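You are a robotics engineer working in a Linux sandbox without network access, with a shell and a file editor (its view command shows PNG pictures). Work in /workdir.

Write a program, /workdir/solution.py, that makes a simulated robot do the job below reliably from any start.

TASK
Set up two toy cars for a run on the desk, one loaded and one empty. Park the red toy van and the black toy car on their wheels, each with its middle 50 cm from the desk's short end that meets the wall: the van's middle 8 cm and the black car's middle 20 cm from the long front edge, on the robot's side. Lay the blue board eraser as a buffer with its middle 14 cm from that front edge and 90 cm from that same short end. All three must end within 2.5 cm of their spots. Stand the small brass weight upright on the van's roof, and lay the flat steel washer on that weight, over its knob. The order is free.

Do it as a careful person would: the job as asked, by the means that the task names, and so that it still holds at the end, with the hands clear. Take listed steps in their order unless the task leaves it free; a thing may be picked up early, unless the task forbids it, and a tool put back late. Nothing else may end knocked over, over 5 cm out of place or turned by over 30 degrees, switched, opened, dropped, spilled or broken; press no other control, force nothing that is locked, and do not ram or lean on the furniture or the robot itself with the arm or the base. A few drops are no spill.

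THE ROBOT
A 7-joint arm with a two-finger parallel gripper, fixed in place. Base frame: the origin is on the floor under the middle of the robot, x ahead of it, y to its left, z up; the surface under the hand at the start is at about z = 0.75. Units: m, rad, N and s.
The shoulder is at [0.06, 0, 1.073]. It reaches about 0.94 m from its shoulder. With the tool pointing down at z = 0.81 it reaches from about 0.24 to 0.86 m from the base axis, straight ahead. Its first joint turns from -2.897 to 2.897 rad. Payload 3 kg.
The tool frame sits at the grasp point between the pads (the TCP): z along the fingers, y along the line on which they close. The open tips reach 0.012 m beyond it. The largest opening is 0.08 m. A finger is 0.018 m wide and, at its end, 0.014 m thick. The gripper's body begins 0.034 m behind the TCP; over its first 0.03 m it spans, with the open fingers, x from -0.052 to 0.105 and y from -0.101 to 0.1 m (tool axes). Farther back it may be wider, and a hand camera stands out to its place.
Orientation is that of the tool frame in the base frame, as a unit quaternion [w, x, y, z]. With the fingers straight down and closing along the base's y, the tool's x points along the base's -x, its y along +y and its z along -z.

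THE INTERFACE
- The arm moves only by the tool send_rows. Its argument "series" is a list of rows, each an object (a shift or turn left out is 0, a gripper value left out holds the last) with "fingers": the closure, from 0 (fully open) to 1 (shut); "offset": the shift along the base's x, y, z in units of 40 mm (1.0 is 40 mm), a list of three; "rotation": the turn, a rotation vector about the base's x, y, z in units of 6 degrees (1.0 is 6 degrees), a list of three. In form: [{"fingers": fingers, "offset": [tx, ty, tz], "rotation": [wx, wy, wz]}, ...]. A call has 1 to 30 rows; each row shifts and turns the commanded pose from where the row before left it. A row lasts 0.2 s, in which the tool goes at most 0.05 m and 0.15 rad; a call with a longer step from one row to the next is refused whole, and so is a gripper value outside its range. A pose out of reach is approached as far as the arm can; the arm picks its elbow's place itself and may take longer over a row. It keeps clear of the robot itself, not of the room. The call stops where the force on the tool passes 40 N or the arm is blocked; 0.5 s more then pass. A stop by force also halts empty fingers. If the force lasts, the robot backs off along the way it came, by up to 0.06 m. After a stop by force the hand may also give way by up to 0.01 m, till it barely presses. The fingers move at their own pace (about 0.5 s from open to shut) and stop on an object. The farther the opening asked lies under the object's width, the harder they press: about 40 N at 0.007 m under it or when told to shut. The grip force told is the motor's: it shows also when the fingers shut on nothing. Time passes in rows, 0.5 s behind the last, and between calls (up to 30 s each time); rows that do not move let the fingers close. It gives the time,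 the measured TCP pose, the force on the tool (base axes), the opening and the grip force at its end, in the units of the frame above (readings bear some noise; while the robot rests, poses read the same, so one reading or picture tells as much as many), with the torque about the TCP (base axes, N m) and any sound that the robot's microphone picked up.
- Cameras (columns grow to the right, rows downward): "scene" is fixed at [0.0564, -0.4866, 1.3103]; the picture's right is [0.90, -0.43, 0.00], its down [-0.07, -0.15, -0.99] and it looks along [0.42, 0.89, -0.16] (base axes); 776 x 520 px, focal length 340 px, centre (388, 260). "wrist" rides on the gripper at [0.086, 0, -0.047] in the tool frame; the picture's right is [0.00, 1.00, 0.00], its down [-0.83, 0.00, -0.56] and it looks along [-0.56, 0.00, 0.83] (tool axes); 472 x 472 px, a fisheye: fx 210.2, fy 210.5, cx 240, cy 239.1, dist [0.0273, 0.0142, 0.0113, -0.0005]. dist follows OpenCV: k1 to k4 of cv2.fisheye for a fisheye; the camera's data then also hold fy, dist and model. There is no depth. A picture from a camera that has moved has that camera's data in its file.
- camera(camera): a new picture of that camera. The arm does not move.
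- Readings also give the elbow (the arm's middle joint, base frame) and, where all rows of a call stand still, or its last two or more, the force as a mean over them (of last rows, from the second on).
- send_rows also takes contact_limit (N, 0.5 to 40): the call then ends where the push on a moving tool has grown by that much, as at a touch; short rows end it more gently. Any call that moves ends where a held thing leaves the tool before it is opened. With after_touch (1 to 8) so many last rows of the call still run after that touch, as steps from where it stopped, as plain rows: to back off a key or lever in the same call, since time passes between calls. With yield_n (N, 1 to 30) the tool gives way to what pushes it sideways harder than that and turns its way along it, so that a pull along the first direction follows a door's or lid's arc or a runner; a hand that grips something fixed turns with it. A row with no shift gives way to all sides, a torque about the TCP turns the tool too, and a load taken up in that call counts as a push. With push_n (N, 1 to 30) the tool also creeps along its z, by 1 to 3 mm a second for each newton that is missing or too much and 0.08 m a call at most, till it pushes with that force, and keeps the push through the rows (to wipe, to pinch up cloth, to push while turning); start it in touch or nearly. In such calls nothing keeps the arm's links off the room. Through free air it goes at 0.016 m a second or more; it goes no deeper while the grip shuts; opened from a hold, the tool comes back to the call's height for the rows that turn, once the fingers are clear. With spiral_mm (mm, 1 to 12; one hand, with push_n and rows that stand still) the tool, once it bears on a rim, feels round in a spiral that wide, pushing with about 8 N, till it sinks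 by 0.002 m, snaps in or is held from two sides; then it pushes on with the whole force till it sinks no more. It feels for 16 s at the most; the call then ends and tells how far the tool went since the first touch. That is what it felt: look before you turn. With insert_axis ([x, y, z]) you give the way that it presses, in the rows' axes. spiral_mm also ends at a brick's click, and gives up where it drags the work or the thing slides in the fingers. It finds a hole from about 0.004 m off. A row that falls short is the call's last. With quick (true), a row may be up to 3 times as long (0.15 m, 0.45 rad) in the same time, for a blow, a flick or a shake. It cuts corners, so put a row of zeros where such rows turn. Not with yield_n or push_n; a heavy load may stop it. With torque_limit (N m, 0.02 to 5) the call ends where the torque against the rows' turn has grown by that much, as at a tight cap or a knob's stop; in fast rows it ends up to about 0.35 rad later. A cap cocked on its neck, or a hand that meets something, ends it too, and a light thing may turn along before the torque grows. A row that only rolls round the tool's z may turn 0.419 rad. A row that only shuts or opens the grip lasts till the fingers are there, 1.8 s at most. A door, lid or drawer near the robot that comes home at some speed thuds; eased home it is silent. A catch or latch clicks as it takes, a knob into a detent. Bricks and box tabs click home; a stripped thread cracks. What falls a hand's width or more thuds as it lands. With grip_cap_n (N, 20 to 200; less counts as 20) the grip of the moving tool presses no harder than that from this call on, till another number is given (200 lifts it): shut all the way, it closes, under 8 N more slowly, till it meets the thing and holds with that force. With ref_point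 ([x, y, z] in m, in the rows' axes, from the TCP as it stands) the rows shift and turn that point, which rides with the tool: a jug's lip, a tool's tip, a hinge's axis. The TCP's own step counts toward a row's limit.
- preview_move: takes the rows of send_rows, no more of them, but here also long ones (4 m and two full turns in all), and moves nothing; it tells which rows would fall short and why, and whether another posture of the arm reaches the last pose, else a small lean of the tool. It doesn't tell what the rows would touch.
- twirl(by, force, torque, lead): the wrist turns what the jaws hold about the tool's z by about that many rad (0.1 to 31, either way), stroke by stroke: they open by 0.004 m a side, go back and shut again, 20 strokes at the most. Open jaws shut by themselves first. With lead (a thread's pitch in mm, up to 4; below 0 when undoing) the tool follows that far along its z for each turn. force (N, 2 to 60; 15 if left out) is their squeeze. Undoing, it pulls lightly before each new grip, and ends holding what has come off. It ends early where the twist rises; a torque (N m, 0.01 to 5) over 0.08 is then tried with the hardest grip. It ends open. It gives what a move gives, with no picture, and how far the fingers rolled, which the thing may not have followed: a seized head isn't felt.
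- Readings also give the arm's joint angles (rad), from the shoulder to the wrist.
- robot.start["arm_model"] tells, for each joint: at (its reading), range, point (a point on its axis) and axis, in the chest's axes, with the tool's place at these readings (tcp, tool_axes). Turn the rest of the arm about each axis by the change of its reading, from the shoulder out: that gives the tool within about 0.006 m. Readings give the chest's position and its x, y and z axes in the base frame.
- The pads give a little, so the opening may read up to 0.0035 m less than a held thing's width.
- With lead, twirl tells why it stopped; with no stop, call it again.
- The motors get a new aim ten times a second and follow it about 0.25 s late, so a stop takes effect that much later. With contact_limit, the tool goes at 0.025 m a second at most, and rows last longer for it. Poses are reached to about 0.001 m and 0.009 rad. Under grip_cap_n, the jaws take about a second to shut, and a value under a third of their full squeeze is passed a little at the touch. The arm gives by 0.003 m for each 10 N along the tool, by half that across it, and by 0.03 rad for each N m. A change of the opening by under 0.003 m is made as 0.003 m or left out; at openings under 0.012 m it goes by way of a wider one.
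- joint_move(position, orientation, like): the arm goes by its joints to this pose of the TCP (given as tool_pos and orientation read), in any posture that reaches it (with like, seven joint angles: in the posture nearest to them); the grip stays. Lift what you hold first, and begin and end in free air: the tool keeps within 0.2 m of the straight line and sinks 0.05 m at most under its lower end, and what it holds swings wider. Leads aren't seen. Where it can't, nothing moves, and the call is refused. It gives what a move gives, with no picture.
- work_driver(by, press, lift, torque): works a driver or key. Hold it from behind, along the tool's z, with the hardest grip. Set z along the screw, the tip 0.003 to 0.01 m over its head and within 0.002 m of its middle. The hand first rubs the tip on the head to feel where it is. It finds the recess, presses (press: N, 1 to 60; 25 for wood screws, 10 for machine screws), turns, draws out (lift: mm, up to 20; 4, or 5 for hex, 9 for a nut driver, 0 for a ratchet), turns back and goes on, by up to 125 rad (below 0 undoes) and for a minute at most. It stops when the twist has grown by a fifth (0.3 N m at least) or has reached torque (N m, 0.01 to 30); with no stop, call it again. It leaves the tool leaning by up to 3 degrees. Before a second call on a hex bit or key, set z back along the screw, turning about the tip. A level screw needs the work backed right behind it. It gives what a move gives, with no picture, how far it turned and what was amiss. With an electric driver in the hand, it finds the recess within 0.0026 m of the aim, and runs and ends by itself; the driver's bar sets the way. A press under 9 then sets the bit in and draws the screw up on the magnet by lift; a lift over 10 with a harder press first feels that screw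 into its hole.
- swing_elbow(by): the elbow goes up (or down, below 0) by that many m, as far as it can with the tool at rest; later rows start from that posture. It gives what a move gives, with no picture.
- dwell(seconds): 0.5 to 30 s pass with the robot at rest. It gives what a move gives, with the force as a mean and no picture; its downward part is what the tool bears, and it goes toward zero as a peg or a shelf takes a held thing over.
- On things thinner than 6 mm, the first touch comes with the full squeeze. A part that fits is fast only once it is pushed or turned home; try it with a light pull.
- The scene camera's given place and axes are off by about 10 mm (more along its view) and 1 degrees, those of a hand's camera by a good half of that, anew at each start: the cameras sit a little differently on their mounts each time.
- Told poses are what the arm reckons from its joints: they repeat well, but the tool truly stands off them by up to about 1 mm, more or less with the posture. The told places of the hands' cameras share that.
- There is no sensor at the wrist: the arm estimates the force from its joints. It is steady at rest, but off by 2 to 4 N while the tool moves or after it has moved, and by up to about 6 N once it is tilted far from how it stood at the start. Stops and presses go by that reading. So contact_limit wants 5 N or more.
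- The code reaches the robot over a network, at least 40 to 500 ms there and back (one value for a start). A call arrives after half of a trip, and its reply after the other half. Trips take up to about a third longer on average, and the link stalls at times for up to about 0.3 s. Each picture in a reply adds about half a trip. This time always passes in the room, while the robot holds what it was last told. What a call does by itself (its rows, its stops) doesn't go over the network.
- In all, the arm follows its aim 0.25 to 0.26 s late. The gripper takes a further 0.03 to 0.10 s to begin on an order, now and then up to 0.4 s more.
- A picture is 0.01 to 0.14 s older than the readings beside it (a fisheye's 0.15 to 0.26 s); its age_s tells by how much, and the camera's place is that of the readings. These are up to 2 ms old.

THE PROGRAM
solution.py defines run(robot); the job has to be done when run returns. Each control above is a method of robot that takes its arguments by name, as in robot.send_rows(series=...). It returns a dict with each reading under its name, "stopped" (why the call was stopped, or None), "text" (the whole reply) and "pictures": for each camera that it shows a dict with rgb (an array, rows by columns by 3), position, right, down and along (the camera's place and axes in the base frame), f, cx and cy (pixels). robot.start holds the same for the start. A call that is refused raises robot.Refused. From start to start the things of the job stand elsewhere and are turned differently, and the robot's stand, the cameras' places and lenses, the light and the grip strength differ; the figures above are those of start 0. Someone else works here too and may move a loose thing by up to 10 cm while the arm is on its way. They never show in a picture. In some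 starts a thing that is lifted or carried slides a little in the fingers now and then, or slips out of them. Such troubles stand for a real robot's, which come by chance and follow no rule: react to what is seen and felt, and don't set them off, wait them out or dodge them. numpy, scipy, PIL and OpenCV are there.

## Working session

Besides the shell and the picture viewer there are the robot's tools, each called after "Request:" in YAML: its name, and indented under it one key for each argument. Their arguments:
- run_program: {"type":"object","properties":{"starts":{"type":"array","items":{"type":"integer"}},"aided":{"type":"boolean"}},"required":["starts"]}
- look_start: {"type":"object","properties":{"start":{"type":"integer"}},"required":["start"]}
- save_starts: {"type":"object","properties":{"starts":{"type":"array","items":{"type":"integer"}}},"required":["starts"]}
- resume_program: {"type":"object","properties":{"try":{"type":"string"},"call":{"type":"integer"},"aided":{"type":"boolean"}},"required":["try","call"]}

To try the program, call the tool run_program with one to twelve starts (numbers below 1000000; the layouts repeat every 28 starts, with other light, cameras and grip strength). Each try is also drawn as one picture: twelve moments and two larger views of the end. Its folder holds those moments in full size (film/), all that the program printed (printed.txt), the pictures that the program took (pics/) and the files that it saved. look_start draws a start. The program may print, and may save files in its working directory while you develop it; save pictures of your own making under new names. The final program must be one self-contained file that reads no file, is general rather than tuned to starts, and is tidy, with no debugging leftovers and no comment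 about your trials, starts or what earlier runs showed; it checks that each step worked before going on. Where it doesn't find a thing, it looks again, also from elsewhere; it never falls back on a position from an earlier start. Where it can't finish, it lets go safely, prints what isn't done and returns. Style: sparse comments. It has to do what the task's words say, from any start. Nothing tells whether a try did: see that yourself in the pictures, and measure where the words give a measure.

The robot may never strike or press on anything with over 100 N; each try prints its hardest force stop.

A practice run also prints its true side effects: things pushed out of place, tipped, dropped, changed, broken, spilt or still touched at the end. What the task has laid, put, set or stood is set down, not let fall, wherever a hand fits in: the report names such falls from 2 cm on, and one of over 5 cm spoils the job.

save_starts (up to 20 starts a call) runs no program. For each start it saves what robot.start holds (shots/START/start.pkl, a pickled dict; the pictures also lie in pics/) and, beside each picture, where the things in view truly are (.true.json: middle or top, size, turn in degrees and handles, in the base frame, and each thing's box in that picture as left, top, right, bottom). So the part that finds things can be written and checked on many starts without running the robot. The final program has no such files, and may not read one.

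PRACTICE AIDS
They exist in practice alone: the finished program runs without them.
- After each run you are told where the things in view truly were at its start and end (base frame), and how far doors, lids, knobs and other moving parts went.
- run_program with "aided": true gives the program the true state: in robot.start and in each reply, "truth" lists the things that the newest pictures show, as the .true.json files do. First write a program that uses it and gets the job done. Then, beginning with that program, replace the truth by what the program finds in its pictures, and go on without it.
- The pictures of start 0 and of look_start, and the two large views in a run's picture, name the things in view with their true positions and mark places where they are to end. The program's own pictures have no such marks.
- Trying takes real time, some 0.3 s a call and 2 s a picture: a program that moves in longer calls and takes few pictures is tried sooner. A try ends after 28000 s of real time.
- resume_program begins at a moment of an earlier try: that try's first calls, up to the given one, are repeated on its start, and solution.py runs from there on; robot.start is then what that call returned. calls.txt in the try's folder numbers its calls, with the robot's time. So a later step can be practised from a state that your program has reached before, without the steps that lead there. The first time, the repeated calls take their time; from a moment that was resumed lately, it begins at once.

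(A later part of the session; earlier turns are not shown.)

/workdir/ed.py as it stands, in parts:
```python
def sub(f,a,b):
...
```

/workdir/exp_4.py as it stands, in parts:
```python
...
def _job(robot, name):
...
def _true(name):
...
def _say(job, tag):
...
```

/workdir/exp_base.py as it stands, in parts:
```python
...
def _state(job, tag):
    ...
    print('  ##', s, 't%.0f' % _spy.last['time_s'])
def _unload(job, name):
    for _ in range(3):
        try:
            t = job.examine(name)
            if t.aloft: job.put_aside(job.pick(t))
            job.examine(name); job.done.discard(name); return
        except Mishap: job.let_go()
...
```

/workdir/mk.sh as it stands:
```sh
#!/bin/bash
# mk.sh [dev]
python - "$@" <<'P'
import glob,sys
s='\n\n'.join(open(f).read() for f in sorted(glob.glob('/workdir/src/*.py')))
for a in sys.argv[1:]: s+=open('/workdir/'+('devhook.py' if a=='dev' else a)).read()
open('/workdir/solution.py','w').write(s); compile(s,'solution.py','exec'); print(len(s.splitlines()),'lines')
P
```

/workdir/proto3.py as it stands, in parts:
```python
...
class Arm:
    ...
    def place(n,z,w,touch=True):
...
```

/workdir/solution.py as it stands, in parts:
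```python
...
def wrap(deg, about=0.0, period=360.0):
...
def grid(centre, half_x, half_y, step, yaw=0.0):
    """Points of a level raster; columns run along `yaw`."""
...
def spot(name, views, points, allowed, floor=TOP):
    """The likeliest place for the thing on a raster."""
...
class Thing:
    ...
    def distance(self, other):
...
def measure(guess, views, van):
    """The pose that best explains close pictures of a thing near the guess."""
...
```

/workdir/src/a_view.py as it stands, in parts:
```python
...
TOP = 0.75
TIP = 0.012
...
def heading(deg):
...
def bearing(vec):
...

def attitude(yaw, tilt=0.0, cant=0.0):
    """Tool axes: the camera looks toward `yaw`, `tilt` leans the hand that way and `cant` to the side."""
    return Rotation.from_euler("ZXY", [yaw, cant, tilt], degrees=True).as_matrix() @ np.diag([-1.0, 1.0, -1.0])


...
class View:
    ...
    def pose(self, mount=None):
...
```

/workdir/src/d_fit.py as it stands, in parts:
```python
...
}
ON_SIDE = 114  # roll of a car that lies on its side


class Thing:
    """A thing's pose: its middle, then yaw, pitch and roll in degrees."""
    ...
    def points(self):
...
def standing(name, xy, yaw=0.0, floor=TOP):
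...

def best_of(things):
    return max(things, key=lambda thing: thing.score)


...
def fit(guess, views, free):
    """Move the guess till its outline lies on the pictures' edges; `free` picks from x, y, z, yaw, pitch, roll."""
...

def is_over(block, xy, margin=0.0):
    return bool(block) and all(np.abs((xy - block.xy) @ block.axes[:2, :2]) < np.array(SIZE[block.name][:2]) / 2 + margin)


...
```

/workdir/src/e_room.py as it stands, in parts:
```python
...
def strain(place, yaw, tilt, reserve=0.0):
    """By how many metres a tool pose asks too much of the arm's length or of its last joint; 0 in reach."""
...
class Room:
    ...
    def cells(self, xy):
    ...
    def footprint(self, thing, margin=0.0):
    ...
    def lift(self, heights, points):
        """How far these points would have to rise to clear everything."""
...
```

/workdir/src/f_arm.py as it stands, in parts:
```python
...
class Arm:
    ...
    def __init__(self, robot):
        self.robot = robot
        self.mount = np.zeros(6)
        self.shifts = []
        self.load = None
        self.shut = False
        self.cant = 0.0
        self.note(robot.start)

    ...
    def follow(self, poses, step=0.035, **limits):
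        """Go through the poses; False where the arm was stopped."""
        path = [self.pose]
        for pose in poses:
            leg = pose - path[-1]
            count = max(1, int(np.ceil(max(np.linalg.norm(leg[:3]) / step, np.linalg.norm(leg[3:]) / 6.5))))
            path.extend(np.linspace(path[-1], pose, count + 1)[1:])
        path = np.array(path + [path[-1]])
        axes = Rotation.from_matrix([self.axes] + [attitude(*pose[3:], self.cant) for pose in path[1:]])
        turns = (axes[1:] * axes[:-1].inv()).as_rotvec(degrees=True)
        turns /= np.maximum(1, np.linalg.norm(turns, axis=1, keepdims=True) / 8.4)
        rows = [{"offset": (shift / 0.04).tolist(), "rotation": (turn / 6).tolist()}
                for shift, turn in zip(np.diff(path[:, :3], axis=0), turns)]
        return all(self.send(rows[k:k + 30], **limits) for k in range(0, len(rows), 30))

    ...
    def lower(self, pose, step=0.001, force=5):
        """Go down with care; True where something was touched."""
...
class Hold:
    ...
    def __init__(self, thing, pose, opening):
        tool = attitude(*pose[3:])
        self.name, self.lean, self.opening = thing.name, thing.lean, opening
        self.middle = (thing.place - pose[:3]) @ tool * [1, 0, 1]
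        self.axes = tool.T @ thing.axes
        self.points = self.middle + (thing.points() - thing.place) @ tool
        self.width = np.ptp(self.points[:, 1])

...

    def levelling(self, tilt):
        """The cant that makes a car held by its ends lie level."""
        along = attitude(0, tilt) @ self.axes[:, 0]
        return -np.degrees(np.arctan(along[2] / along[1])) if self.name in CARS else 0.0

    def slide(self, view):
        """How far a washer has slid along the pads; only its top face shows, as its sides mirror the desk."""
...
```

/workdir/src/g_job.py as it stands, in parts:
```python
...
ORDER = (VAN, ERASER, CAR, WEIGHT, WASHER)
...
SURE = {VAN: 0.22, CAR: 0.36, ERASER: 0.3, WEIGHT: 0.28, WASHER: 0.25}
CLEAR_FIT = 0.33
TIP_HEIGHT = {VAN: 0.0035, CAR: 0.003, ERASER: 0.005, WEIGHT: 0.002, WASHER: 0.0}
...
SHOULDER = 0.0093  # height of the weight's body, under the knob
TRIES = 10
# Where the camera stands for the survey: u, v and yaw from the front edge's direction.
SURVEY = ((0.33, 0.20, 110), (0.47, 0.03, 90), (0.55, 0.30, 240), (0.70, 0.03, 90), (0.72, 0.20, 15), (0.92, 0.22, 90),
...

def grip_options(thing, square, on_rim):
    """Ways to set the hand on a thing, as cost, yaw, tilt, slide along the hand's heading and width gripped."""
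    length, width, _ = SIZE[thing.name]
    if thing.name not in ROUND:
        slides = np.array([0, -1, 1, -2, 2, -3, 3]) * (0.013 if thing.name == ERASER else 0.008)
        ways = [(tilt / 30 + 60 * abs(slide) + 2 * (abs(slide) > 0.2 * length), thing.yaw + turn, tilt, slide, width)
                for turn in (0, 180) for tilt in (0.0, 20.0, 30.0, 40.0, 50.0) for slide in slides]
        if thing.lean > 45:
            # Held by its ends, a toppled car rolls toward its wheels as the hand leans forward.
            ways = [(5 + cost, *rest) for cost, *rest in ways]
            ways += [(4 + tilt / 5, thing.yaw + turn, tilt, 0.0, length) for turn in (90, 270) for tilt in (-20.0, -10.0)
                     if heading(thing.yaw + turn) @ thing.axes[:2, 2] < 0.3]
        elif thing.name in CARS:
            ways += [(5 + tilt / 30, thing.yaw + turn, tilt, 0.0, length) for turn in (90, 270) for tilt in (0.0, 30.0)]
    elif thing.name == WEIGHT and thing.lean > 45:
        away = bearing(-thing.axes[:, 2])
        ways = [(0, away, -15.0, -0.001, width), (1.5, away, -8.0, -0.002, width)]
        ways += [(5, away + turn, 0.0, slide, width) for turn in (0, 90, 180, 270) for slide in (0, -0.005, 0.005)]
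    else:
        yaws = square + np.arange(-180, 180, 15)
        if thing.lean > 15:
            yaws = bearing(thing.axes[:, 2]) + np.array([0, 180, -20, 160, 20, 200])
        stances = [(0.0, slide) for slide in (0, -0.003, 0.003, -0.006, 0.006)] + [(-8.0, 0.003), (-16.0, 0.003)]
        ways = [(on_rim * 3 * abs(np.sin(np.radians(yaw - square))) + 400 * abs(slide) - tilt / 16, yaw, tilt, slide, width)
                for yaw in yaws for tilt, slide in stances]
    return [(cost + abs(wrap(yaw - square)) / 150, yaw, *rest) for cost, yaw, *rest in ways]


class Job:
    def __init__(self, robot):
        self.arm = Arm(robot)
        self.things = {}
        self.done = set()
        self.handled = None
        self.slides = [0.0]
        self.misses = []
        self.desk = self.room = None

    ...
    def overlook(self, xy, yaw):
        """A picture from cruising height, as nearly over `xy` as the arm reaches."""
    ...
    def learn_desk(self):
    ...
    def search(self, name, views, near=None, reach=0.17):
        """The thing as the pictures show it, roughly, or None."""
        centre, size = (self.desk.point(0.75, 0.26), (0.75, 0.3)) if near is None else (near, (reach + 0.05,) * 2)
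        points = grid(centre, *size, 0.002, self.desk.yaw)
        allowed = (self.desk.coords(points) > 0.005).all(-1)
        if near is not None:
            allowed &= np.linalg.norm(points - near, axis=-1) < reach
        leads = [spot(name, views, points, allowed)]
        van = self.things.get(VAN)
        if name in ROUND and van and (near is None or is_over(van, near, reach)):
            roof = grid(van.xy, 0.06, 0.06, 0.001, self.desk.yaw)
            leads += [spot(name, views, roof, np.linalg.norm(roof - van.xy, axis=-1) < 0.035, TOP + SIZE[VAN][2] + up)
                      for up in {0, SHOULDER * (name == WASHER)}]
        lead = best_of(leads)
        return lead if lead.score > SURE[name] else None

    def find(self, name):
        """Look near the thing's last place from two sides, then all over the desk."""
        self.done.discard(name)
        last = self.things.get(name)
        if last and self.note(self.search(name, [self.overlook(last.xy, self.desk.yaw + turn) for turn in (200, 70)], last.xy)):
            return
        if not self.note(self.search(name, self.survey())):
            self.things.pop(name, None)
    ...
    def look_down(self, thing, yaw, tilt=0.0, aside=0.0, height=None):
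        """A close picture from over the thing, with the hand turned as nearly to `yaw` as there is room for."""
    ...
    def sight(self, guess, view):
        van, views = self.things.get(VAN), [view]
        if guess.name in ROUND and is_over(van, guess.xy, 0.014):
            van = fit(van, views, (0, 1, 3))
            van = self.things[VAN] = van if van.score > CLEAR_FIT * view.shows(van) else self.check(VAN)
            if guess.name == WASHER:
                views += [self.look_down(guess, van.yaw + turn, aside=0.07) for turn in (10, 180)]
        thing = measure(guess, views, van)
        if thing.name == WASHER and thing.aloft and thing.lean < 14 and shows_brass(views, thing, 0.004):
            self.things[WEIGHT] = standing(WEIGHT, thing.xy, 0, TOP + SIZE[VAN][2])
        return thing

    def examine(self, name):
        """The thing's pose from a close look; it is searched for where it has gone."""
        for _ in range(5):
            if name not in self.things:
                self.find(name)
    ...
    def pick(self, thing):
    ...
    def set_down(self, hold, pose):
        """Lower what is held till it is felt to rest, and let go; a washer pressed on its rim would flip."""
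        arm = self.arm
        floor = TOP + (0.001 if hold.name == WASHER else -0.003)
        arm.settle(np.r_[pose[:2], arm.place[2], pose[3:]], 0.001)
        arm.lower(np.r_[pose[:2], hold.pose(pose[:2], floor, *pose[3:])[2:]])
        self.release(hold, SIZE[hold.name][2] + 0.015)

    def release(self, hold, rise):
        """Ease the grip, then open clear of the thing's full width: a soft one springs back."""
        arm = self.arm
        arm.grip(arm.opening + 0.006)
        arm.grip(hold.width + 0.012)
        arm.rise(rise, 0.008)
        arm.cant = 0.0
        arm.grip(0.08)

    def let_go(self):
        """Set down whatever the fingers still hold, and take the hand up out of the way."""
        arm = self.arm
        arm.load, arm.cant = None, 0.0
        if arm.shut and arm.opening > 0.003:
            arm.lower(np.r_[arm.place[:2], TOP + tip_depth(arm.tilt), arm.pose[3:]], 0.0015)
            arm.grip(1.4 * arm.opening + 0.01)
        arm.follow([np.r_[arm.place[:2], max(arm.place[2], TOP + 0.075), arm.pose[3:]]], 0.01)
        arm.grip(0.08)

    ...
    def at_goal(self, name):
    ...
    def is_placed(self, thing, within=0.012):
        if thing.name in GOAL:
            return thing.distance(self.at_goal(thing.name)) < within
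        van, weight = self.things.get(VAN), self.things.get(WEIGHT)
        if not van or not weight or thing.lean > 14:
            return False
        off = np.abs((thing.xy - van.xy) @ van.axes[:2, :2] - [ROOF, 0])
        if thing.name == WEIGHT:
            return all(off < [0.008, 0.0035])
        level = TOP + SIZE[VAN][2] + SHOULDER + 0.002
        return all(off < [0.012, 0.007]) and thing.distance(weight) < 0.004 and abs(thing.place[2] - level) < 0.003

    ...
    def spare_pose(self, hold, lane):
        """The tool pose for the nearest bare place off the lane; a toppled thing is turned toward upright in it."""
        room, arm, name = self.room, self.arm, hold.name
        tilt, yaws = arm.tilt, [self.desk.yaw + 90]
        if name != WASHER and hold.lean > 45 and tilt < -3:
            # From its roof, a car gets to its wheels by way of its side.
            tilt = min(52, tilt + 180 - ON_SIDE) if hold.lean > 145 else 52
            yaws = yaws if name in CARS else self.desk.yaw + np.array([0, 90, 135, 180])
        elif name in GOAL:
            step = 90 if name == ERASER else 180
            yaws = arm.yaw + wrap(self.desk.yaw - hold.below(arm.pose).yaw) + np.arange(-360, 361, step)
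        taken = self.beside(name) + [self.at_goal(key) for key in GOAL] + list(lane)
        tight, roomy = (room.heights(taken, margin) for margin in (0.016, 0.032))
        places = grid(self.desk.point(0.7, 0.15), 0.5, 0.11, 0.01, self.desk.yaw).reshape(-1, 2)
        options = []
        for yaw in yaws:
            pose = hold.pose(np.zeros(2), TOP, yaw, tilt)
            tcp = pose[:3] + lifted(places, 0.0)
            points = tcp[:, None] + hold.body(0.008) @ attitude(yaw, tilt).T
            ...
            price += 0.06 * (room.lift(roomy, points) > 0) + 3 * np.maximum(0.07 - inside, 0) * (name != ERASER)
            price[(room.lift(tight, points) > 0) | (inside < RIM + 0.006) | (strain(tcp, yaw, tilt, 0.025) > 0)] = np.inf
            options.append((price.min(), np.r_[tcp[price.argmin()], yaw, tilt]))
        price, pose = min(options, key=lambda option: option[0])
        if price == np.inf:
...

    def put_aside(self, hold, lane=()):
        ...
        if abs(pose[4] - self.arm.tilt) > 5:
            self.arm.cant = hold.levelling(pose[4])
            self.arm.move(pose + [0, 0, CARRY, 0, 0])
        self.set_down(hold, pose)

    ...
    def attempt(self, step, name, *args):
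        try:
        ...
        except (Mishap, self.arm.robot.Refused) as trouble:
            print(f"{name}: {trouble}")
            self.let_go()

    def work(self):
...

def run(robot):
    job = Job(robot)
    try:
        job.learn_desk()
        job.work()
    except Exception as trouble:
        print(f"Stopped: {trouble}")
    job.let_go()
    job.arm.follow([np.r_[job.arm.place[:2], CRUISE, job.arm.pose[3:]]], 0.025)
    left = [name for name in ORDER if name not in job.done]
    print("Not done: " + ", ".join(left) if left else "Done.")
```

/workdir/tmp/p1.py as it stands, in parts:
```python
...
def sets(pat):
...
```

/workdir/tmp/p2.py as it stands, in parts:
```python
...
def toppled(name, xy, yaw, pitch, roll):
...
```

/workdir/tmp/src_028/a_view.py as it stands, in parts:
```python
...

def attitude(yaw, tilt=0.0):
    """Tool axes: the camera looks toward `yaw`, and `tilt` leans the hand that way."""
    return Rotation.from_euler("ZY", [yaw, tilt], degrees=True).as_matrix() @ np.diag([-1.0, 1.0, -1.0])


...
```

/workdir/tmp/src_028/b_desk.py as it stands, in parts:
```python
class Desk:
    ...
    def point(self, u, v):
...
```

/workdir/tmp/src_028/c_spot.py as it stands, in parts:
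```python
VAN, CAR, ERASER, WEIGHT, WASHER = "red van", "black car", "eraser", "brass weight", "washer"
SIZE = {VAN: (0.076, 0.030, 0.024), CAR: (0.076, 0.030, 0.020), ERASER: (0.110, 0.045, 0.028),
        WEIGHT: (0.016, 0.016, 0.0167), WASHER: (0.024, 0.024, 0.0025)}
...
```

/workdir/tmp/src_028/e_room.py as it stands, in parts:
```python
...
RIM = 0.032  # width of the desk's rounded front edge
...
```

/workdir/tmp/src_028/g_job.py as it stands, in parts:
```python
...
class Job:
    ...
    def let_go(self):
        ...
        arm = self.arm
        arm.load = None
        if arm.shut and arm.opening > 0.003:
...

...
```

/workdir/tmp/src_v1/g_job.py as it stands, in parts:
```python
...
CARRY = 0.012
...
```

```bash
cd /workdir && cat ed.py && python - <<'P'
from ed import sub
sub('src/a_view.py','''def attitude(yaw, tilt=0.0, cant=0.0):
    """Tool axes: the camera looks toward `yaw`, `tilt` leans the hand that way and `cant` to the side."""
    return Rotation.from_euler("ZXY", [yaw, cant, tilt], degrees=True)''','''def attitude(yaw, tilt=0.0):
    """Tool axes: the camera looks toward `yaw`, and `tilt` leans the hand that way."""
    return Rotation.from_euler("ZY", [yaw, tilt], degrees=True)''')
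sub('src/f_arm.py','        self.cant = 0.0\n','')
sub('src/f_arm.py','attitude(*pose[3:], self.cant)','attitude(*pose[3:])')
sub('src/f_arm.py','''    def levelling(self, tilt):
        """The cant that makes a car held by its ends lie level."""
        along = attitude(0, tilt) @ self.axes[:, 0]
        return -np.degrees(np.arctan(along[2] / along[1])) if self.name in CARS else 0.0

''','')
sub('src/g_job.py','        arm.cant = 0.0\n','')
sub('src/g_job.py','arm.load, arm.cant = None, 0.0','arm.load = None')
sub('src/d_fit.py','ON_SIDE = 114  # roll of a car that lies on its side\n','')
sub('src/d_fit.py','''def best_of(things):''','''def toppled(name, xy, *angles):
    return Thing(name, [*xy, TOP - Thing(name, np.zeros(3), *angles).points()[:, 2].min()], *angles)


def best_of(things):''')
sub('src/d_fit.py','''def is_over(''','''def posture(car, views):
    """The same car on its wheels, a side or its roof, as its outline from both flanks has it."""
    rests = [(0, 114), (0, -114), (12 * (car.name == CAR), 180)]
    guesses = [car] + [toppled(car.name, car.xy, car.yaw + turn, *rest) for turn in (0, 180) for rest in rests]
    return best_of(fit(guess, views, (0, 1, 3)) for guess in guesses)


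def is_over(''')
sub('src/g_job.py','''        if thing.lean > 45:
            # Held by its ends, a toppled car rolls toward its wheels as the hand leans forward.
            ways = [(5 + cost, *rest) for cost, *rest in ways]
            ways += [(4 + tilt / 5, thing.yaw + turn, tilt, 0.0, length) for turn in (90, 270) for tilt in (-20.0, -10.0)
                     if heading(thing.yaw + turn) @ thing.axes[:2, 2] < 0.3]
''','''        if thing.lean > 45:
            ways = righting_grips(thing) + [(5 + cost, yaw, tilt, *rest) for cost, yaw, tilt, *rest in ways if tilt < 35]
''')
sub('src/g_job.py','''def grip_options(''','''def righting_grips(car):
    """From its roof, a car is turned end over end by its higher end; from its side, it is rolled by both ends."""
    length, width, _ = SIZE[car.name]
    if car.lean > 145:
        return [((50 - tilt) / 10 - sign * 5 * car.axes[2, 0], bearing(sign * car.axes[:, 0]), tilt, 0.018, width)
                for sign in (1, -1) for tilt in (50.0, 40.0)]
    return [(4 + tilt / 5, bearing(-car.axes[:, 2]), tilt, 0.0, length) for tilt in (-20.0, -10.0)]


def grip_options(''')
sub('src/g_job.py','''        if name != WASHER and hold.lean > 45 and tilt < -3:
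            # From its roof, a car gets to its wheels by way of its side.
            tilt = min(52, tilt + 180 - ON_SIDE) if hold.lean > 145 else 52
            yaws = yaws if name in CARS else self.desk.yaw + np.array([0, 90, 135, 180])
''','''        if name in CARS and hold.lean > 145 and tilt > 35:
            tilt, yaws = ON_END, self.desk.yaw + np.array([0, 180])
        elif name != WASHER and hold.lean > 45 and tilt < -3:
            tilt, yaws = 52.0, yaws if name in CARS else self.desk.yaw + np.array([0, 90, 135, 180])
''')
sub('src/g_job.py','''            price[(room.lift(tight, points) > 0) | (inside < RIM + 0.006) | (strain(tcp, yaw, tilt, 0.025) > 0)] = np.inf
''','''            far = strain(tcp, yaw, tilt, 0.025) + strain(tcp, yaw, arm.tilt) > 0
            price[(room.lift(tight, points) > 0) | (inside < RIM + 0.006) | far] = np.inf
''')
sub('src/g_job.py','''            self.arm.cant = hold.levelling(pose[4])
            self.arm.move(pose + [0, 0, CARRY, 0, 0])
''','''            above = pose + [0, 0, CARRY, 0, 0]
            self.arm.move(np.r_[above[:4], self.arm.tilt], above, step=0.01)
''')
sub('src/g_job.py','''        self.release(hold, SIZE[hold.name][2] + 0.015)
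''','''        if pose[4] == ON_END:
            self.tip_over(hold)
        self.release(hold, SIZE[hold.name][2] + 0.015)

    def tip_over(self, hold):
        """Let a car that stands on its far end pivot between the pads, down onto its wheels."""
        arm = self.arm
        top, radius = arm.pose, arm.place[2] - TOP
        arc = [top + np.r_[-radius * sin * heading(top[3]), radius * (cos - 1), 0, -top[4] * (1 - cos) / 0.7]
               for cos, sin in map(heading, range(6, 73, 6))]
        arm.move(*arc, step=0.003)
        arm.lower(np.r_[arm.place[:2], TOP + TIP + 0.001, arm.pose[3:]])
''')
sub('src/g_job.py','TRIES = 10\n','ON_END = -45.0  # the tilt that stands an overturned car on its far end\nTRIES = 10\n')
s=open('exp_3.py').read()
s=s[:s.index('def run(robot):')]+'''
def run(robot):
    Job.is_still = lambda *a: True
    job = _job(robot, '032_start35279'); arm = job.arm
    job.things[CAR] = standing(CAR, job.desk.point(1.06, 0.15))
    mv = arm.move
    def tip(hold):
        _say(job, 'on end %s' % arm.reading['wrist_force'])
        def move(*ps, **k):
            for p in ps: mv(p, **k); _say(job, 'arc %s' % arm.reading['wrist_force'])
        arm.move = move
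        try: Job.tip_over(job, hold)
        finally: del arm.move
        _say(job, 'down')
    job.tip_over = tip
    for k in range(3):
        job.overlook(job.things[CAR].xy, job.desk.yaw + 90); t = job.things[CAR] = _true(CAR)
        if t.lean < 45: print('  ## lies at', t.roll); break
        hold = job.pick(t); _say(job, 'picked')
        job.put_aside(hold); _say(job, 'free')
'''
open('exp_4.py','w').write(s)
P
./mk.sh exp_4.py dev
```

```text
def sub(f,a,b):
    f='/workdir/'+f
    s=open(f).read(); assert s.count(a)==1,(f,a,s.count(a)); open(f,'w').write(s.replace(a,b))
1490 lines
```

Request:
resume_program:
  try: "032_start35279"
  call: 99
  aided: true

```text
start 35279: the program ran to its end; ended at 293 s after 60 calls; force stops 0; side effects: none; picture: runs/036_start35279/film.png
truly, at the start (base frame, m): red toy van middle [0.531, 0.087, 0.764], turned 45.0 degrees; oak desk middle [0.717, 0.313, 0.375], turned 45.0 degrees; black toy car middle [0.757, 0.283, 0.762], turned -17.0 degrees; board eraser middle [0.371, 0.39, 0.764], turned 45.0 degrees; twenty gram weight middle [0.466, 0.279, 0.758], turned -139.0 degrees; washer middle [0.522, 0.256, 0.751], turned 81.0 degrees; microphone mute key middle [0.504, 0.44, 0.925], slid to -0.0 (shut 0.0, open 0.002); microphone head middle [0.504, 0.44, 0.87], turned to -0.0 degrees (shut 0.0, open 35.0); kit leaflet middle [0.407, 0.563, 0.751], its own corners [[0.418, 0.473, 0.75], [0.496, 0.543, 0.751], [0.397, 0.653, 0.75], [0.319, 0.583, 0.75]], 100% lying open; desk microphone middle [0.504, 0.44, 0.8], turned 45.0 degrees
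truly, at the end (base frame, m): red toy van middle [0.531, 0.087, 0.764], turned 45.0 degrees; oak desk middle [0.717, 0.313, 0.375], turned 45.0 degrees; black toy car middle [0.688, 0.041, 0.762], turned 137.0 degrees; board eraser middle [0.371, 0.39, 0.764], turned 45.0 degrees; twenty gram weight middle [0.466, 0.279, 0.758], turned -139.0 degrees; washer middle [0.522, 0.256, 0.751], turned 81.0 degrees; portable drive middle [0.671, 0.265, 0.761], turned 124.0 degrees; clay tub lid middle [0.985, 0.066, 0.814], turned 45.0 degrees; red van front right wheel middle [0.555, 0.096, 0.756], turned to 0.0 degrees (shut 0.0, open 360.0); clay tub middle [0.985, 0.066, 0.783], turned 45.0 degrees; red van rear right wheel middle [0.522, 0.064, 0.756], turned to 0.0 degrees (shut 0.0, open 360.0); white string middle [0.966, 0.194, 0.751]; soft measuring tape middle [0.776, -0.133, 0.757], its own corners [[0.75, -0.154, 0.751], [0.978, -0.337, 0.75], [0.991, -0.327, 0.75], [0.75, -0.154, 0.767]], 57% lying open; clear wrapper middle [0.872, 0.329, 0.75], its own corners [[0.895, 0.282, 0.75], [0.924, 0.334, 0.75], [0.85, 0.375, 0.75], [0.821, 0.323, 0.75]], 100% lying open; blue toy car middle [0.614, 0.349, 0.762], turned -56.0 degrees; thread middle [0.937, -0.122, 0.748]
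truly, parts that move: microphone mute key slides from 0 (shut) to 2 (open) mm: -0 at the start, -0 to -0 on the way, -0 at the end; microphone head turns from 0 (shut) to 35 (open) degrees: -0 at the start, -0 to -0 on the way, -0 at the end; black car rear right wheel turns from 0 (shut) to 360 (open) degrees: 9.2 at the start, 9 to 107.2 on the way, 107.2 at the end; black car rear left wheel turns from 0 (shut) to 360 (open) degrees: 9.6 at the start, 9.5 to 59.2 on the way, 58.3 at the end; black car front right wheel turns from 0 (shut) to 360 (open) degrees: 5.3 at the start, 5.3 to 5.3 on the way, 5.3 at the end; black car front left wheel turns from 0 (shut) to 360 (open) degrees: 1.9 at the start, 1.9 to 1.9 on the way, 1.9 at the end; red van front right wheel turns from 0 (shut) to 360 (open) degrees: 0 at the start, 0 to 0 on the way, 0 at the end; red van rear right wheel turns from 0 (shut) to 360 (open) degrees: 0 at the start, 0 to 0 on the way, 0 at the end
 t292 calls 60 pics 21 cpu 1
```

```bash
cd /workdir && cat runs/036_start35279/out.txt
```

```text
  #11-20 t242 p4 pick black car -> [0.01   0.     0.0237] | [  0.6558   0.0729   0.7668 146.0962  49.5806] w0.0301 16N
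  ## picked tilt 167 yaw -34.0 [0.676, 0.059, 0.757] z16.8 fl:9 fr:7 rl:18 rr:16
      route (1.04 0.17 h12 y146) (1.04 0.17 h12 y146) (1.04 0.17 h12 y141) (1.04 0.17 h12 y136) (1.04 0.17 h12 y136) (1.04 0.17 h12 y131) (1.05 0.17 h12 y135) maxlift 12 n0
  #21-23 t246 p5 carry black car -> None | [  0.6678   0.0676   0.7898 134.5995  49.5359] w0.0301 16N
      touch#25 ['set_down'] z61.0 [-1.5, -2.6, 0.6]
  ## on end [-1.5, -2.6, 0.6] tilt 70 yaw 135.0 [0.657, 0.076, 0.789] z61.0 fl:14 fr:15 rl:57 rr:58
  ## arc [0.3, -1.9, -0.2] tilt 69 yaw 136.0 [0.662, 0.072, 0.789] z60.9 fl:14 fr:15 rl:57 rr:58
  ## arc [-0.8, -1.4, 0.1] tilt 66 yaw 137.0 [0.665, 0.068, 0.788] z59.8 fl:14 fr:15 rl:56 rr:57
  ## arc [0.6, -2.5, 1.5] tilt 63 yaw 138.0 [0.668, 0.064, 0.788] z58.2 fl:14 fr:14 rl:55 rr:55
  ## arc [0.0, -3.4, 0.3] tilt 57 yaw 137.0 [0.672, 0.06, 0.787] z55.9 fl:13 fr:14 rl:52 rr:53
  ## arc [1.2, -2.0, -0.3] tilt 51 yaw 138.0 [0.675, 0.058, 0.785] z53.0 fl:13 fr:13 rl:49 rr:49
  ## arc [0.6, -2.2, 1.6] tilt 46 yaw 138.0 [0.678, 0.055, 0.783] z49.7 fl:12 fr:13 rl:45 rr:46
  ## arc [-0.6, -1.8, 0.2] tilt 39 yaw 137.0 [0.681, 0.051, 0.781] z44.6 fl:11 fr:12 rl:39 rr:41
  ## arc [0.0, -1.3, -1.4] tilt 34 yaw 137.0 [0.683, 0.049, 0.779] z41.1 fl:10 fr:12 rl:35 rr:37
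  ## arc [-0.5, -0.7, 0.4] tilt 28 yaw 137.0 [0.687, 0.046, 0.776] z35.9 fl:9 fr:11 rl:30 rr:32
  ## arc [-0.7, -0.3, 0.1] tilt 22 yaw 136.0 [0.688, 0.044, 0.772] z30.2 rl:23 rr:26
  ## arc [-0.7, -0.6, -0.4] tilt 18 yaw 136.0 [0.691, 0.041, 0.769] z25.2 
  ## arc [1.5, -0.4, 0.6] tilt 14 yaw 136.0 [0.692, 0.04, 0.766] z18.9 
  ## down tilt 13 yaw 136.0 [0.692, 0.039, 0.764] z14.7 
  #52-56 t286 p19 release black car -> None | [  0.7066   0.0255   0.7969 134.4605  -0.8727] w0.0799 
  #21-56 t286 p19 put_aside black car -> None |  w0.0799 
  ## free tilt 0 yaw 137.0 [0.688, 0.041, 0.762] z46.9 
  ## lies at 0
```

```bash
cd /workdir && cp good_028.py solution.py && python - <<'P'
from ed import sub
sub('src/g_job.py','''        self.handled = None
        self.slides''','''        self.handled = None
        self.shaken = set()
        self.slides''')
sub('src/g_job.py','''        thing = measure(guess, views, van)
''','''        thing = measure(guess, views, van)
        if thing.name in self.shaken:
            flanks = [self.look_down(thing, thing.yaw + turn, aside=0.115, height=0.075) for turn in (90, 270)]
            lying = posture(thing, views + flanks)
            if lying.lean > 45:
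                return fit(lying, views, (0, 1, 3))
            if thing.score > CLEAR_FIT:
                self.shaken.discard(thing.name)
''')
sub('src/g_job.py','''            return thing.distance(self.at_goal(thing.name)) < within
''','''            return thing.lean < 14 and thing.distance(self.at_goal(thing.name)) < within
''')
sub('src/g_job.py','''            print(f"{name}: {trouble}")
''','''            print(f"{name}: {trouble}")
            self.shaken |= {self.handled} & set(CARS)
''')
P
cat > tmp/p3.py <<'P'
import sys,time; sys.path.insert(0,'tmp'); sys.path.insert(0,'.')
from p1 import *
for i,(r,t,V) in enumerate(sets('03[0-2]*')):
    if t.name==CAR and i not in (0,1,10,22,33,43): continue
    s=''
    for v in (V[0],V[3]):
        pts=grid(t.xy,0.11,0.11,0.002,-45); al=np.linalg.norm(pts-t.xy,axis=-1)<0.06
        for n in CARS:
            l=spot(n,[v],pts,al); s+=' | %s %.2f d%.0f y%.0f'%(n[:3],l.score,l.distance(t)*1000,wrap(l.yaw-t.yaw,0,180))
    g=measure(standing(t.name,t.xy,t.yaw),V[3:],None); b=posture(g,[V[3],V[1],V[2]]); f=fit(b,V[3:],(0,1,3))
    print(i,t.name[:3],'roll %4.0f'%t.roll,s,'   final %.2f'%f.score,np.round((f.place-t.place)*1000,1),flush=True)
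P
python tmp/p3.py
```

```text
0 bla roll    0  | red 0.00 d60 y-0 | bla 0.64 d0 y-0 | red 0.00 d60 y-0 | bla 0.83 d0 y-0    final 0.61 [-0.1  1.   0. ]
1 bla roll  167  | red 0.00 d60 y-7 | bla 0.63 d2 y1 | red 0.00 d59 y-7 | bla 0.83 d0 y1    final 0.63 [0.1 0.3 2.4]
4 red roll    0  | red 0.33 d12 y0 | bla 0.03 d8 y0 | red 0.36 d8 y0 | bla 0.15 d10 y0    final 0.58 [ 0.2 -0.5  0. ]
5 red roll  112  | red 0.08 d16 y13 | bla 0.52 d57 y5 | red 0.19 d16 y13 | bla 0.88 d57 y-2    final 0.52 [ 1.5 -0.7  0.2]
6 red roll  112  | red 0.27 d13 y-15 | bla 0.29 d4 y0 | red 0.25 d16 y8 | bla 0.39 d2 y8    final 0.48 [-0.5  0.3  0.2]
7 red roll  112  | red 0.13 d0 y15 | bla 0.43 d2 y0 | red 0.21 d9 y-15 | bla 0.43 d2 y0    final 0.54 [ 1.8 -1.   0.2]
8 red roll    0  | red 0.70 d0 y0 | bla 0.11 d8 y-52 | red 0.68 d2 y0 | bla 0.13 d8 y-52    final 0.58 [0.4 0.6 0. ]
10 bla roll  180  | red 0.00 d60 y-10 | bla 0.88 d3 y-3 | red 0.00 d60 y-10 | bla 0.93 d3 y-3    final 0.58 [-0.4  1.6  2.4]
16 red roll    0  | red 0.31 d8 y-0 | bla 0.13 d14 y-0 | red 0.34 d6 y-0 | bla 0.12 d10 y-0    final 0.54 [0.3 0.3 0. ]
17 red roll  112  | red 0.23 d2 y12 | bla 0.73 d60 y4 | red 0.25 d7 y-11 | bla 0.74 d59 y4    final 0.50 [-0.1 -0.3  0.2]
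18 red roll  180  | red 0.00 d60 y-1 | bla 0.91 d3 y-1 | red 0.00 d60 y-1 | bla 0.83 d55 y6    final 0.49 [-0.9 -0.5 -0.5]
19 red roll  112  | red 0.24 d11 y-12 | bla 0.46 d0 y3 | red 0.26 d11 y-12 | bla 0.47 d0 y3    final 0.51 [-1.2  1.1  0.2]
20 red roll    0  | red 0.67 d3 y-5 | bla 0.09 d9 y40 | red 0.67 d2 y-5 | bla 0.22 d56 y-5    final 0.53 [-0.5  0.7  0. ]
22 bla roll  180  | red 0.00 d60 y-13 | bla 0.89 d2 y2 | red 0.00 d60 y-13 | bla 0.98 d3 y2    final 0.63 [0.9 1.2 2.4]
27 red roll    0  | red 0.45 d12 y-0 | bla 0.07 d12 y-8 | red 0.40 d8 y-0 | bla 0.07 d12 y-30    final 0.59 [0.2 0.5 0. ]
28 red roll  112  | red 0.26 d2 y15 | bla 0.41 d0 y-0 | red 0.27 d7 y-15 | bla 0.47 d3 y7    final 0.54 [-0.5 -0.7  0.2]
29 red roll  180  | red 0.00 d43 y90 | bla 0.94 d0 y-0 | red 0.00 d43 y-68 | bla 0.89 d2 y-0    final 0.48 [ 1.7 -1.9 -0.5]
30 red roll -111  | red 0.25 d0 y-16 | bla 0.46 d0 y-1 | red 0.28 d7 y14 | bla 0.49 d3 y-1    final 0.53 [-0.  -1.1 -0.8]
31 red roll    0  | red 0.72 d0 y-2 | bla 0.13 d8 y51 | red 0.70 d2 y-2 | bla 0.14 d9 y58    final 0.48 [-0.2 -0.4  0. ]
33 bla roll  180  | red 0.00 d60 y-11 | bla 0.82 d2 y-4 | red 0.00 d60 y-11 | bla 0.95 d2 y-4    final 0.64 [ 0.2 -0.2  2.4]
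39 red roll    0  | red 0.45 d12 y0 | bla 0.10 d14 y-15 | red 0.38 d8 y0 | bla 0.11 d12 y8    final 0.59 [-0.1 -0.2  0. ]
40 red roll  112  | red 0.19 d2 y12 | bla 0.44 d0 y4 | red 0.23 d0 y12 | bla 0.45 d0 y4    final 0.57 [ 1.2 -0.6  0.2]
41 red roll    0  | red 0.70 d0 y-5 | bla 0.07 d8 y48 | red 0.71 d2 y2 | bla 0.07 d10 y32    final 0.57 [ 0.1 -0.2  0. ]
43 bla roll  180  | red 0.00 d58 y72 | bla 0.91 d0 y-3 | red 0.00 d60 y-11 | bla 0.98 d2 y-3    final 0.66 [-0.8 -0.1  2.4]
```

```bash
cd /workdir && python - <<'P'
from ed import sub
sub('src/g_job.py','''        lead = best_of(leads)
        return lead if lead.score > SURE[name] else None
''','''        lead = best_of(leads)
        if lead.score > SURE[name]:
            return lead
        if name == VAN and name in self.shaken and near is not None and CAR in self.things:
            # A toppled van shows its dark underside.
            lead = spot(CAR, views, points, allowed & ~self.room.footprint(self.things[CAR], 0.012)[self.room.cells(points)])
            if lead.score > SURE[CAR]:
                return standing(VAN, lead.xy, lead.yaw)
        return None
''')
s=open('exp_base.py').read()
s=s[:s.index('def _unload')]+'''
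def _tip(job, name, tilt):
    global grip_options
    t = job.examine(name); old = grip_options; away = wrap(t.yaw + 90, job.desk.yaw + 90, 180)
    grip_options = lambda th, sq, rim: [(5 + a / 5, away, a, 0.0, 0.076) for a in (-25.0, -15.0)]
    TIP_HEIGHT[name], keep = 0.005, TIP_HEIGHT[name]
    try: hold = job.pick(t)
    finally: grip_options = old; TIP_HEIGHT[name] = keep
    hold.lean = 90; job.put_aside(hold); job.shaken.add(name); job.handled = None
def _roof(job, name):
    global grip_options
    t = job.examine(name); old = grip_options; away = bearing(t.axes[:2, 2])
    grip_options = lambda th, sq, rim: [(5 + a / 5, away, a, 0.0, 0.076) for a in (-20.0, -10.0)]
    try: hold = job.pick(t)
    finally: grip_options = old
    job.put_aside(hold); job.shaken.add(name); job.handled = None
def run(robot):
    job = Job(robot); job.learn_desk()
    k = int(job.arm.robot.start['tool_pos'][0] * 1e4) % 2
    for f, *a in [(_tip, VAN, 0), (_roof, VAN)][:1 + k] + [(_tip, CAR, 0)]:
        try: f(job, *a)
        except Mishap as e: print('  ## mess failed', e); job.let_go()
        _state(job, 'MESS')
    job.work(); _state(job, 'END'); print('left', set(ORDER) - job.done); job.let_go()
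'''
open('exp_5.py','w').write(s)
P
./mk.sh exp_5.py dev; awk 'length>130' src/*.py
```

```text
1503 lines
```

Request:
run_program:
  starts: [33203,16811,34242,29053]
  aided: true

```text
start 33203: the program ran to its end; ended at 1068 s after 588 calls; force stops 0; side effects: red van on the floor; picture: runs/037_start33203/film.png
truly, at the start (base frame, m): red toy van middle [0.578, 0.172, 0.764], turned 45.0 degrees; oak desk middle [0.752, 0.349, 0.375], turned 45.0 degrees; black toy car middle [0.792, 0.318, 0.762], turned -17.0 degrees; board eraser middle [0.448, 0.317, 0.764], turned 45.0 degrees; twenty gram weight middle [0.566, 0.292, 0.758], turned 119.0 degrees; washer middle [0.544, 0.058, 0.751], turned 118.0 degrees
truly, at the end (base frame, m): red toy van middle [0.324, -0.357, 0.014], turned -173.0 degrees; oak desk middle [0.752, 0.349, 0.375], turned 45.0 degrees; black toy car middle [0.335, 0.515, 0.762], turned -45.0 degrees; board eraser middle [0.573, 0.188, 0.764], turned 45.0 degrees; twenty gram weight middle [0.566, 0.292, 0.758], turned 119.0 degrees; washer middle [0.544, 0.058, 0.751], turned 118.0 degrees; microphone head middle [0.54, 0.476, 0.87], turned to -0.0 degrees (shut 0.0, open 35.0); kit leaflet middle [0.443, 0.598, 0.751], its own corners [[0.453, 0.508, 0.75], [0.531, 0.578, 0.751], [0.432, 0.688, 0.75], [0.354, 0.618, 0.75]], 100% lying open; desk microphone middle [0.54, 0.476, 0.8], turned 45.0 degrees; microphone cord middle [0.617, 0.61, 0.781]; pen middle [0.489, 0.746, 0.765], turned 48.0 degrees; white bottle cap middle [0.654, 0.513, 0.76], turned 45.0 degrees; blue toy car middle [0.649, 0.384, 0.762], turned -56.0 degrees; mobile phone middle [0.48, 0.762, 0.755], turned 45.0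 degrees; paper scrap middle [0.663, 0.592, 0.751], its own corners [[0.644, 0.561, 0.751], [0.698, 0.586, 0.751], [0.681, 0.622, 0.751], [0.627, 0.597, 0.75]], 100% lying open; top right desk drawer middle [0.472, 0.408, 0.614], slid to 0.0 (shut 0.0, open 0.4)
truly, parts that move: microphone mute key slides from 0 (shut) to 2 (open) mm: -0 at the start, -0 to -0 on the way, -0 at the end; microphone head turns from 0 (shut) to 35 (open) degrees: -0 at the start, -0 to -0 on the way, -0 at the end; blue car front right wheel turns from 0 (shut) to 360 (open) degrees: 2.1 at the start, 2.1 to 2.1 on the way, 2.1 at the end; top left desk drawer slides from 0 (shut) to 400 (open) mm: 0 at the start, 0 to 0 on the way, 0 at the end; phone home key slides from 0 (shut) to 2 (open) mm: -0 at the start, -0 to -0 on the way, -0 at the end; monitor screen turns from 0 (shut) to 15 (open) degrees: -0 at the start, -0 to -0 on the way, -0 at the end; top right desk drawer slides from 0 (shut) to 400 (open) mm: 0 at the start, 0 to 0 on the way, 0 at the end; red van rear left wheel turns from 0 (shut) to 360 (open) degrees: 0 at the start, 0 to 0 on the way, 0 at the end
ed van: the red van was not found / red van: the red van was not found / red van: the red van was not found / red van: the red van was not found / red van: the red van was not found / red van: the red van was not found / red van: the red van was not found / left {'washer', 'red van', 'brass weight'} t1068 calls 588 pics 154 cpu 59

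start 16811: the program ran to its end; ended at 761 s after 374 calls; force stops 0; side effects: none; picture: runs/037_start16811/film.png
truly, at the start (base frame, m): red toy van middle [0.599, 0.153, 0.764], turned 45.0 degrees; oak desk middle [0.787, 0.384, 0.375], turned 45.0 degrees; black toy car middle [0.827, 0.353, 0.762], turned -17.0 degrees; board eraser middle [0.403, 0.379, 0.764], turned 45.0 degrees; twenty gram weight middle [0.414, 0.266, 0.758], turned -94.0 degrees; washer middle [0.637, 0.061, 0.751], turned -157.0 degrees; microphone head middle [0.575, 0.511, 0.87], turned to -0.0 degrees (shut 0.0, open 35.0); kit leaflet middle [0.478, 0.633, 0.751], its own corners [[0.489, 0.543, 0.75], [0.567, 0.614, 0.751], [0.468, 0.724, 0.75], [0.39, 0.653, 0.75]], 100% lying open
truly, at the end (base frame, m): red toy van middle [0.283, 0.466, 0.764], turned -46.0 degrees; oak desk middle [0.787, 0.384, 0.375], turned 45.0 degrees; black toy car middle [0.368, 0.551, 0.762], turned -45.0 degrees; board eraser middle [0.608, 0.226, 0.764], turned 45.0 degrees; twenty gram weight middle [0.274, 0.474, 0.782], turned -94.0 degrees; washer middle [0.273, 0.475, 0.785], turned 178.0 degrees; microphone head middle [0.575, 0.511, 0.87], turned to -0.0 degrees (shut 0.0, open 35.0); kit leaflet middle [0.478, 0.633, 0.751], its own corners [[0.489, 0.543, 0.75], [0.567, 0.614, 0.751], [0.468, 0.724, 0.75], [0.39, 0.653, 0.75]], 100% lying open; desk microphone middle [0.575, 0.511, 0.8], turned 45.0 degrees; red van front left wheel middle [0.307, 0.457, 0.756], turned to -5.7 degrees (shut 0.0, open 360.0); microphone cord middle [0.653, 0.645, 0.781]; pen middle [0.524, 0.781, 0.765], turned 48.0 degrees; white bottle cap middle [0.69, 0.548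, 0.76], turned 45.0 degrees; mobile phone middle [0.515, 0.798, 0.755], turned 45.0 degrees; blue toy car middle [0.685, 0.42, 0.762], turned -56.0 degrees; paper scrap middle [0.698, 0.627, 0.751], its own corners [[0.679, 0.596, 0.751], [0.734, 0.622, 0.751], [0.717, 0.658, 0.751], [0.662, 0.632, 0.75]], 100% lying open
truly, parts that move: microphone head turns from 0 (shut) to 35 (open) degrees: -0 at the start, -0 to -0 on the way, -0 at the end; top left desk drawer slides from 0 (shut) to 400 (open) mm: 0 at the start, 0 to 0 on the way, 0 at the end; microphone mute key slides from 0 (shut) to 2 (open) mm: -0 at the start, -0 to -0 on the way, -0 at the end; phone home key slides from 0 (shut) to 2 (open) mm: -0 at the start, -0 to -0 on the way, -0 at the end; monitor screen turns from 0 (shut) to 15 (open) degrees: -0 at the start, -0 to -0 on the way, -0 at the end; top right desk drawer slides from 0 (shut) to 400 (open) mm: 0 at the start, 0 to 0 on the way, 0 at the end; red van front left wheel turns from 0 (shut) to 360 (open) degrees: 0 at the start, -5.7 to 0.6 on the way, -5.7 at the end; red van rear left wheel turns from 0 (shut) to 360 (open) degrees: 0 at the start, -6.5 to 0 on the way, -6.5 at the end
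black car: it slipped from the fingers / black car: it slipped from the fingers / brass weight: the brass weight has moved / washer: it slipped from the fingers / left set() t761 calls 374 pics 74 cpu 70

start 34242: the program ran to its end; ended at 931 s after 488 calls; force stops 0; side effects: none; picture: runs/037_start34242/film.png
truly, at the start (base frame, m): red toy van middle [0.552, 0.177, 0.764], turned 45.0 degrees; oak desk middle [0.681, 0.349, 0.375], turned 45.0 degrees; black toy car middle [0.721, 0.318, 0.762], turned -17.0 degrees; board eraser middle [0.442, 0.272, 0.764], turned 45.0 degrees; twenty gram weight middle [0.345, 0.42, 0.758], turned -140.0 degrees; washer middle [0.58, 0.057, 0.751], turned -160.0 degrees; soft measuring tape middle [0.741, -0.097, 0.757], its own corners [[0.715, -0.118, 0.751], [0.943, -0.302, 0.75], [0.956, -0.292, 0.75], [0.714, -0.118, 0.767]], 57% lying open
truly, at the end (base frame, m): red toy van middle [0.177, 0.432, 0.764], turned -45.0 degrees; oak desk middle [0.681, 0.349, 0.375], turned 45.0 degrees; black toy car middle [0.262, 0.517, 0.762], turned -46.0 degrees; board eraser middle [0.501, 0.19, 0.764], turned 45.0 degrees; twenty gram weight middle [0.167, 0.442, 0.782], turned -141.0 degrees; washer middle [0.168, 0.441, 0.785], turned -159.0 degrees; microphone mute key middle [0.469, 0.476, 0.925], slid to -0.0 (shut 0.0, open 0.002); microphone head middle [0.469, 0.476, 0.87], turned to -0.0 degrees (shut 0.0, open 35.0); kit leaflet middle [0.372, 0.598, 0.751], its own corners [[0.382, 0.508, 0.75], [0.46, 0.578, 0.751], [0.361, 0.688, 0.75], [0.283, 0.618, 0.75]], 100% lying open; desk microphone middle [0.469, 0.476, 0.8], turned 45.0 degrees; microphone cord middle [0.546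, 0.61, 0.781]; pen middle [0.418, 0.746, 0.765], turned 48.0 degrees; white bottle cap middle [0.583, 0.513, 0.76], turned 45.0 degrees; mobile phone middle [0.409, 0.762, 0.755], turned 45.0 degrees; blue toy car middle [0.578, 0.384, 0.762], turned -56.0 degrees; paper scrap middle [0.592, 0.592, 0.751], its own corners [[0.573, 0.561, 0.751], [0.627, 0.586, 0.751], [0.611, 0.623, 0.751], [0.556, 0.597, 0.75]], 100% lying open
truly, parts that move: microphone mute key slides from 0 (shut) to 2 (open) mm: -0 at the start, -0 to -0 on the way, -0 at the end; microphone head turns from 0 (shut) to 35 (open) degrees: -0 at the start, -0 to -0 on the way, -0 at the end; phone home key slides from 0 (shut) to 2 (open) mm: -0 at the start, -0 to -0 on the way, -0 at the end; top left desk drawer slides from 0 (shut) to 400 (open) mm: 0 at the start, 0 to 0 on the way, 0 at the end; monitor screen turns from 0 (shut) to 15 (open) degrees: -0 at the start, -0 to -0 on the way, -0 at the end; top right desk drawer slides from 0 (shut) to 400 (open) mm: 0 at the start, 0 to 0 on the way, 0 at the end; red van rear left wheel turns from 0 (shut) to 360 (open) degrees: 0 at the start, 0 to 635.8 on the way, 619.4 at the end; red van front left wheel turns from 0 (shut) to 360 (open) degrees: 0 at the start, 0 to 617.5 on the way, 601.1 at the end
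black car: the arm does not get there / black car: the arm does not get there / black car: the fingers did not get the black car / black car: the arm does not get there / black car: the arm does not get there / black car: the arm does not get there / left set() t931 calls 488 pics 92 cpu 79

start 29053: the program ran to its end; ended at 1237 s after 567 calls; force stops 0; side effects: none; picture: runs/037_start29053/film.png
truly, at the start (base frame, m): red toy van middle [0.593, 0.251, 0.764], turned 45.0 degrees; oak desk middle [0.717, 0.384, 0.375], turned 45.0 degrees; black toy car middle [0.757, 0.354, 0.762], turned -17.0 degrees; board eraser middle [0.35, 0.289, 0.764], turned 45.0 degrees; twenty gram weight middle [0.45, 0.298, 0.758], turned -34.0 degrees; washer middle [0.598, 0.045, 0.751], turned -23.0 degrees; portable drive middle [0.671, 0.335, 0.761], turned 124.0 degrees; microphone mute key middle [0.504, 0.511, 0.925], slid to -0.0 (shut 0.0, open 0.002); soft measuring tape middle [0.776, -0.062, 0.757], its own corners [[0.75, -0.083, 0.751], [0.978, -0.266, 0.75], [0.991, -0.256, 0.75], [0.75, -0.083, 0.767]], 57% lying open; blue toy car middle [0.614, 0.42, 0.762], turned -56.0 degrees; microphone head middle [0.504, 0.511, 0.87], turned to -0.0 degrees (shut 0.0, open 35.0)
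truly, at the end (base frame, m): red toy van middle [0.215, 0.467, 0.764], turned 135.0 degrees; oak desk middle [0.717, 0.384, 0.375], turned 45.0 degrees; black toy car middle [0.3, 0.552, 0.762], turned 134.0 degrees; board eraser middle [0.538, 0.226, 0.764], turned 45.0 degrees; twenty gram weight middle [0.224, 0.458, 0.782], turned -37.0 degrees; washer middle [0.225, 0.456, 0.785], turned -27.0 degrees; microphone mute key middle [0.504, 0.511, 0.925], slid to -0.0 (shut 0.0, open 0.002); microphone head middle [0.504, 0.511, 0.87], turned to -0.0 degrees (shut 0.0, open 35.0); kit leaflet middle [0.407, 0.634, 0.751], its own corners [[0.418, 0.543, 0.75], [0.496, 0.614, 0.751], [0.397, 0.724, 0.75], [0.319, 0.653, 0.75]], 100% lying open; desk microphone middle [0.504, 0.511, 0.8], turned 45.0 degrees; microphone cord middle [0.582, 0.645, 0.781]; pen middle [0.453, 0.781, 0.765], turned 48.0 degrees; mobile phone middle [0.444, 0.798, 0.755], turned 45.0 degrees; blue toy car middle [0.614, 0.42, 0.762], turned -56.0 degrees; paper scrap middle [0.627, 0.627, 0.751], its own corners [[0.609, 0.596, 0.751], [0.663, 0.622, 0.751], [0.646, 0.658, 0.751], [0.592, 0.633, 0.75]], 100% lying open; top right desk drawer middle [0.437, 0.444, 0.614], slid to 0.0 (shut 0.0, open 0.4)
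truly, parts that move: microphone mute key slides from 0 (shut) to 2 (open) mm: -0 at the start, -0 to -0 on the way, -0 at the end; microphone head turns from 0 (shut) to 35 (open) degrees: -0 at the start, -0 to -0 on the way, -0 at the end; top left desk drawer slides from 0 (shut) to 400 (open) mm: 0 at the start, 0 to 0 on the way, 0 at the end; phone home key slides from 0 (shut) to 2 (open) mm: -0 at the start, -0 to -0 on the way, -0 at the end; monitor screen turns from 0 (shut) to 15 (open) degrees: -0 at the start, -0 to -0 on the way, -0 at the end; top right desk drawer slides from 0 (shut) to 400 (open) mm: 0 at the start, 0 to 0 on the way, 0 at the end; red van rear left wheel turns from 0 (shut) to 360 (open) degrees: 0 at the start, -12.2 to 2.7 on the way, -7.3 at the end; red van front left wheel turns from 0 (shut) to 360 (open) degrees: 0 at the start, -6.9 to 18.1 on the way, 12.8 at the end
black car: it slipped from the fingers / brass weight: the brass weight has moved / brass weight: it slipped from the fingers / left set() t1237 calls 567 pics 110 cpu 90
```

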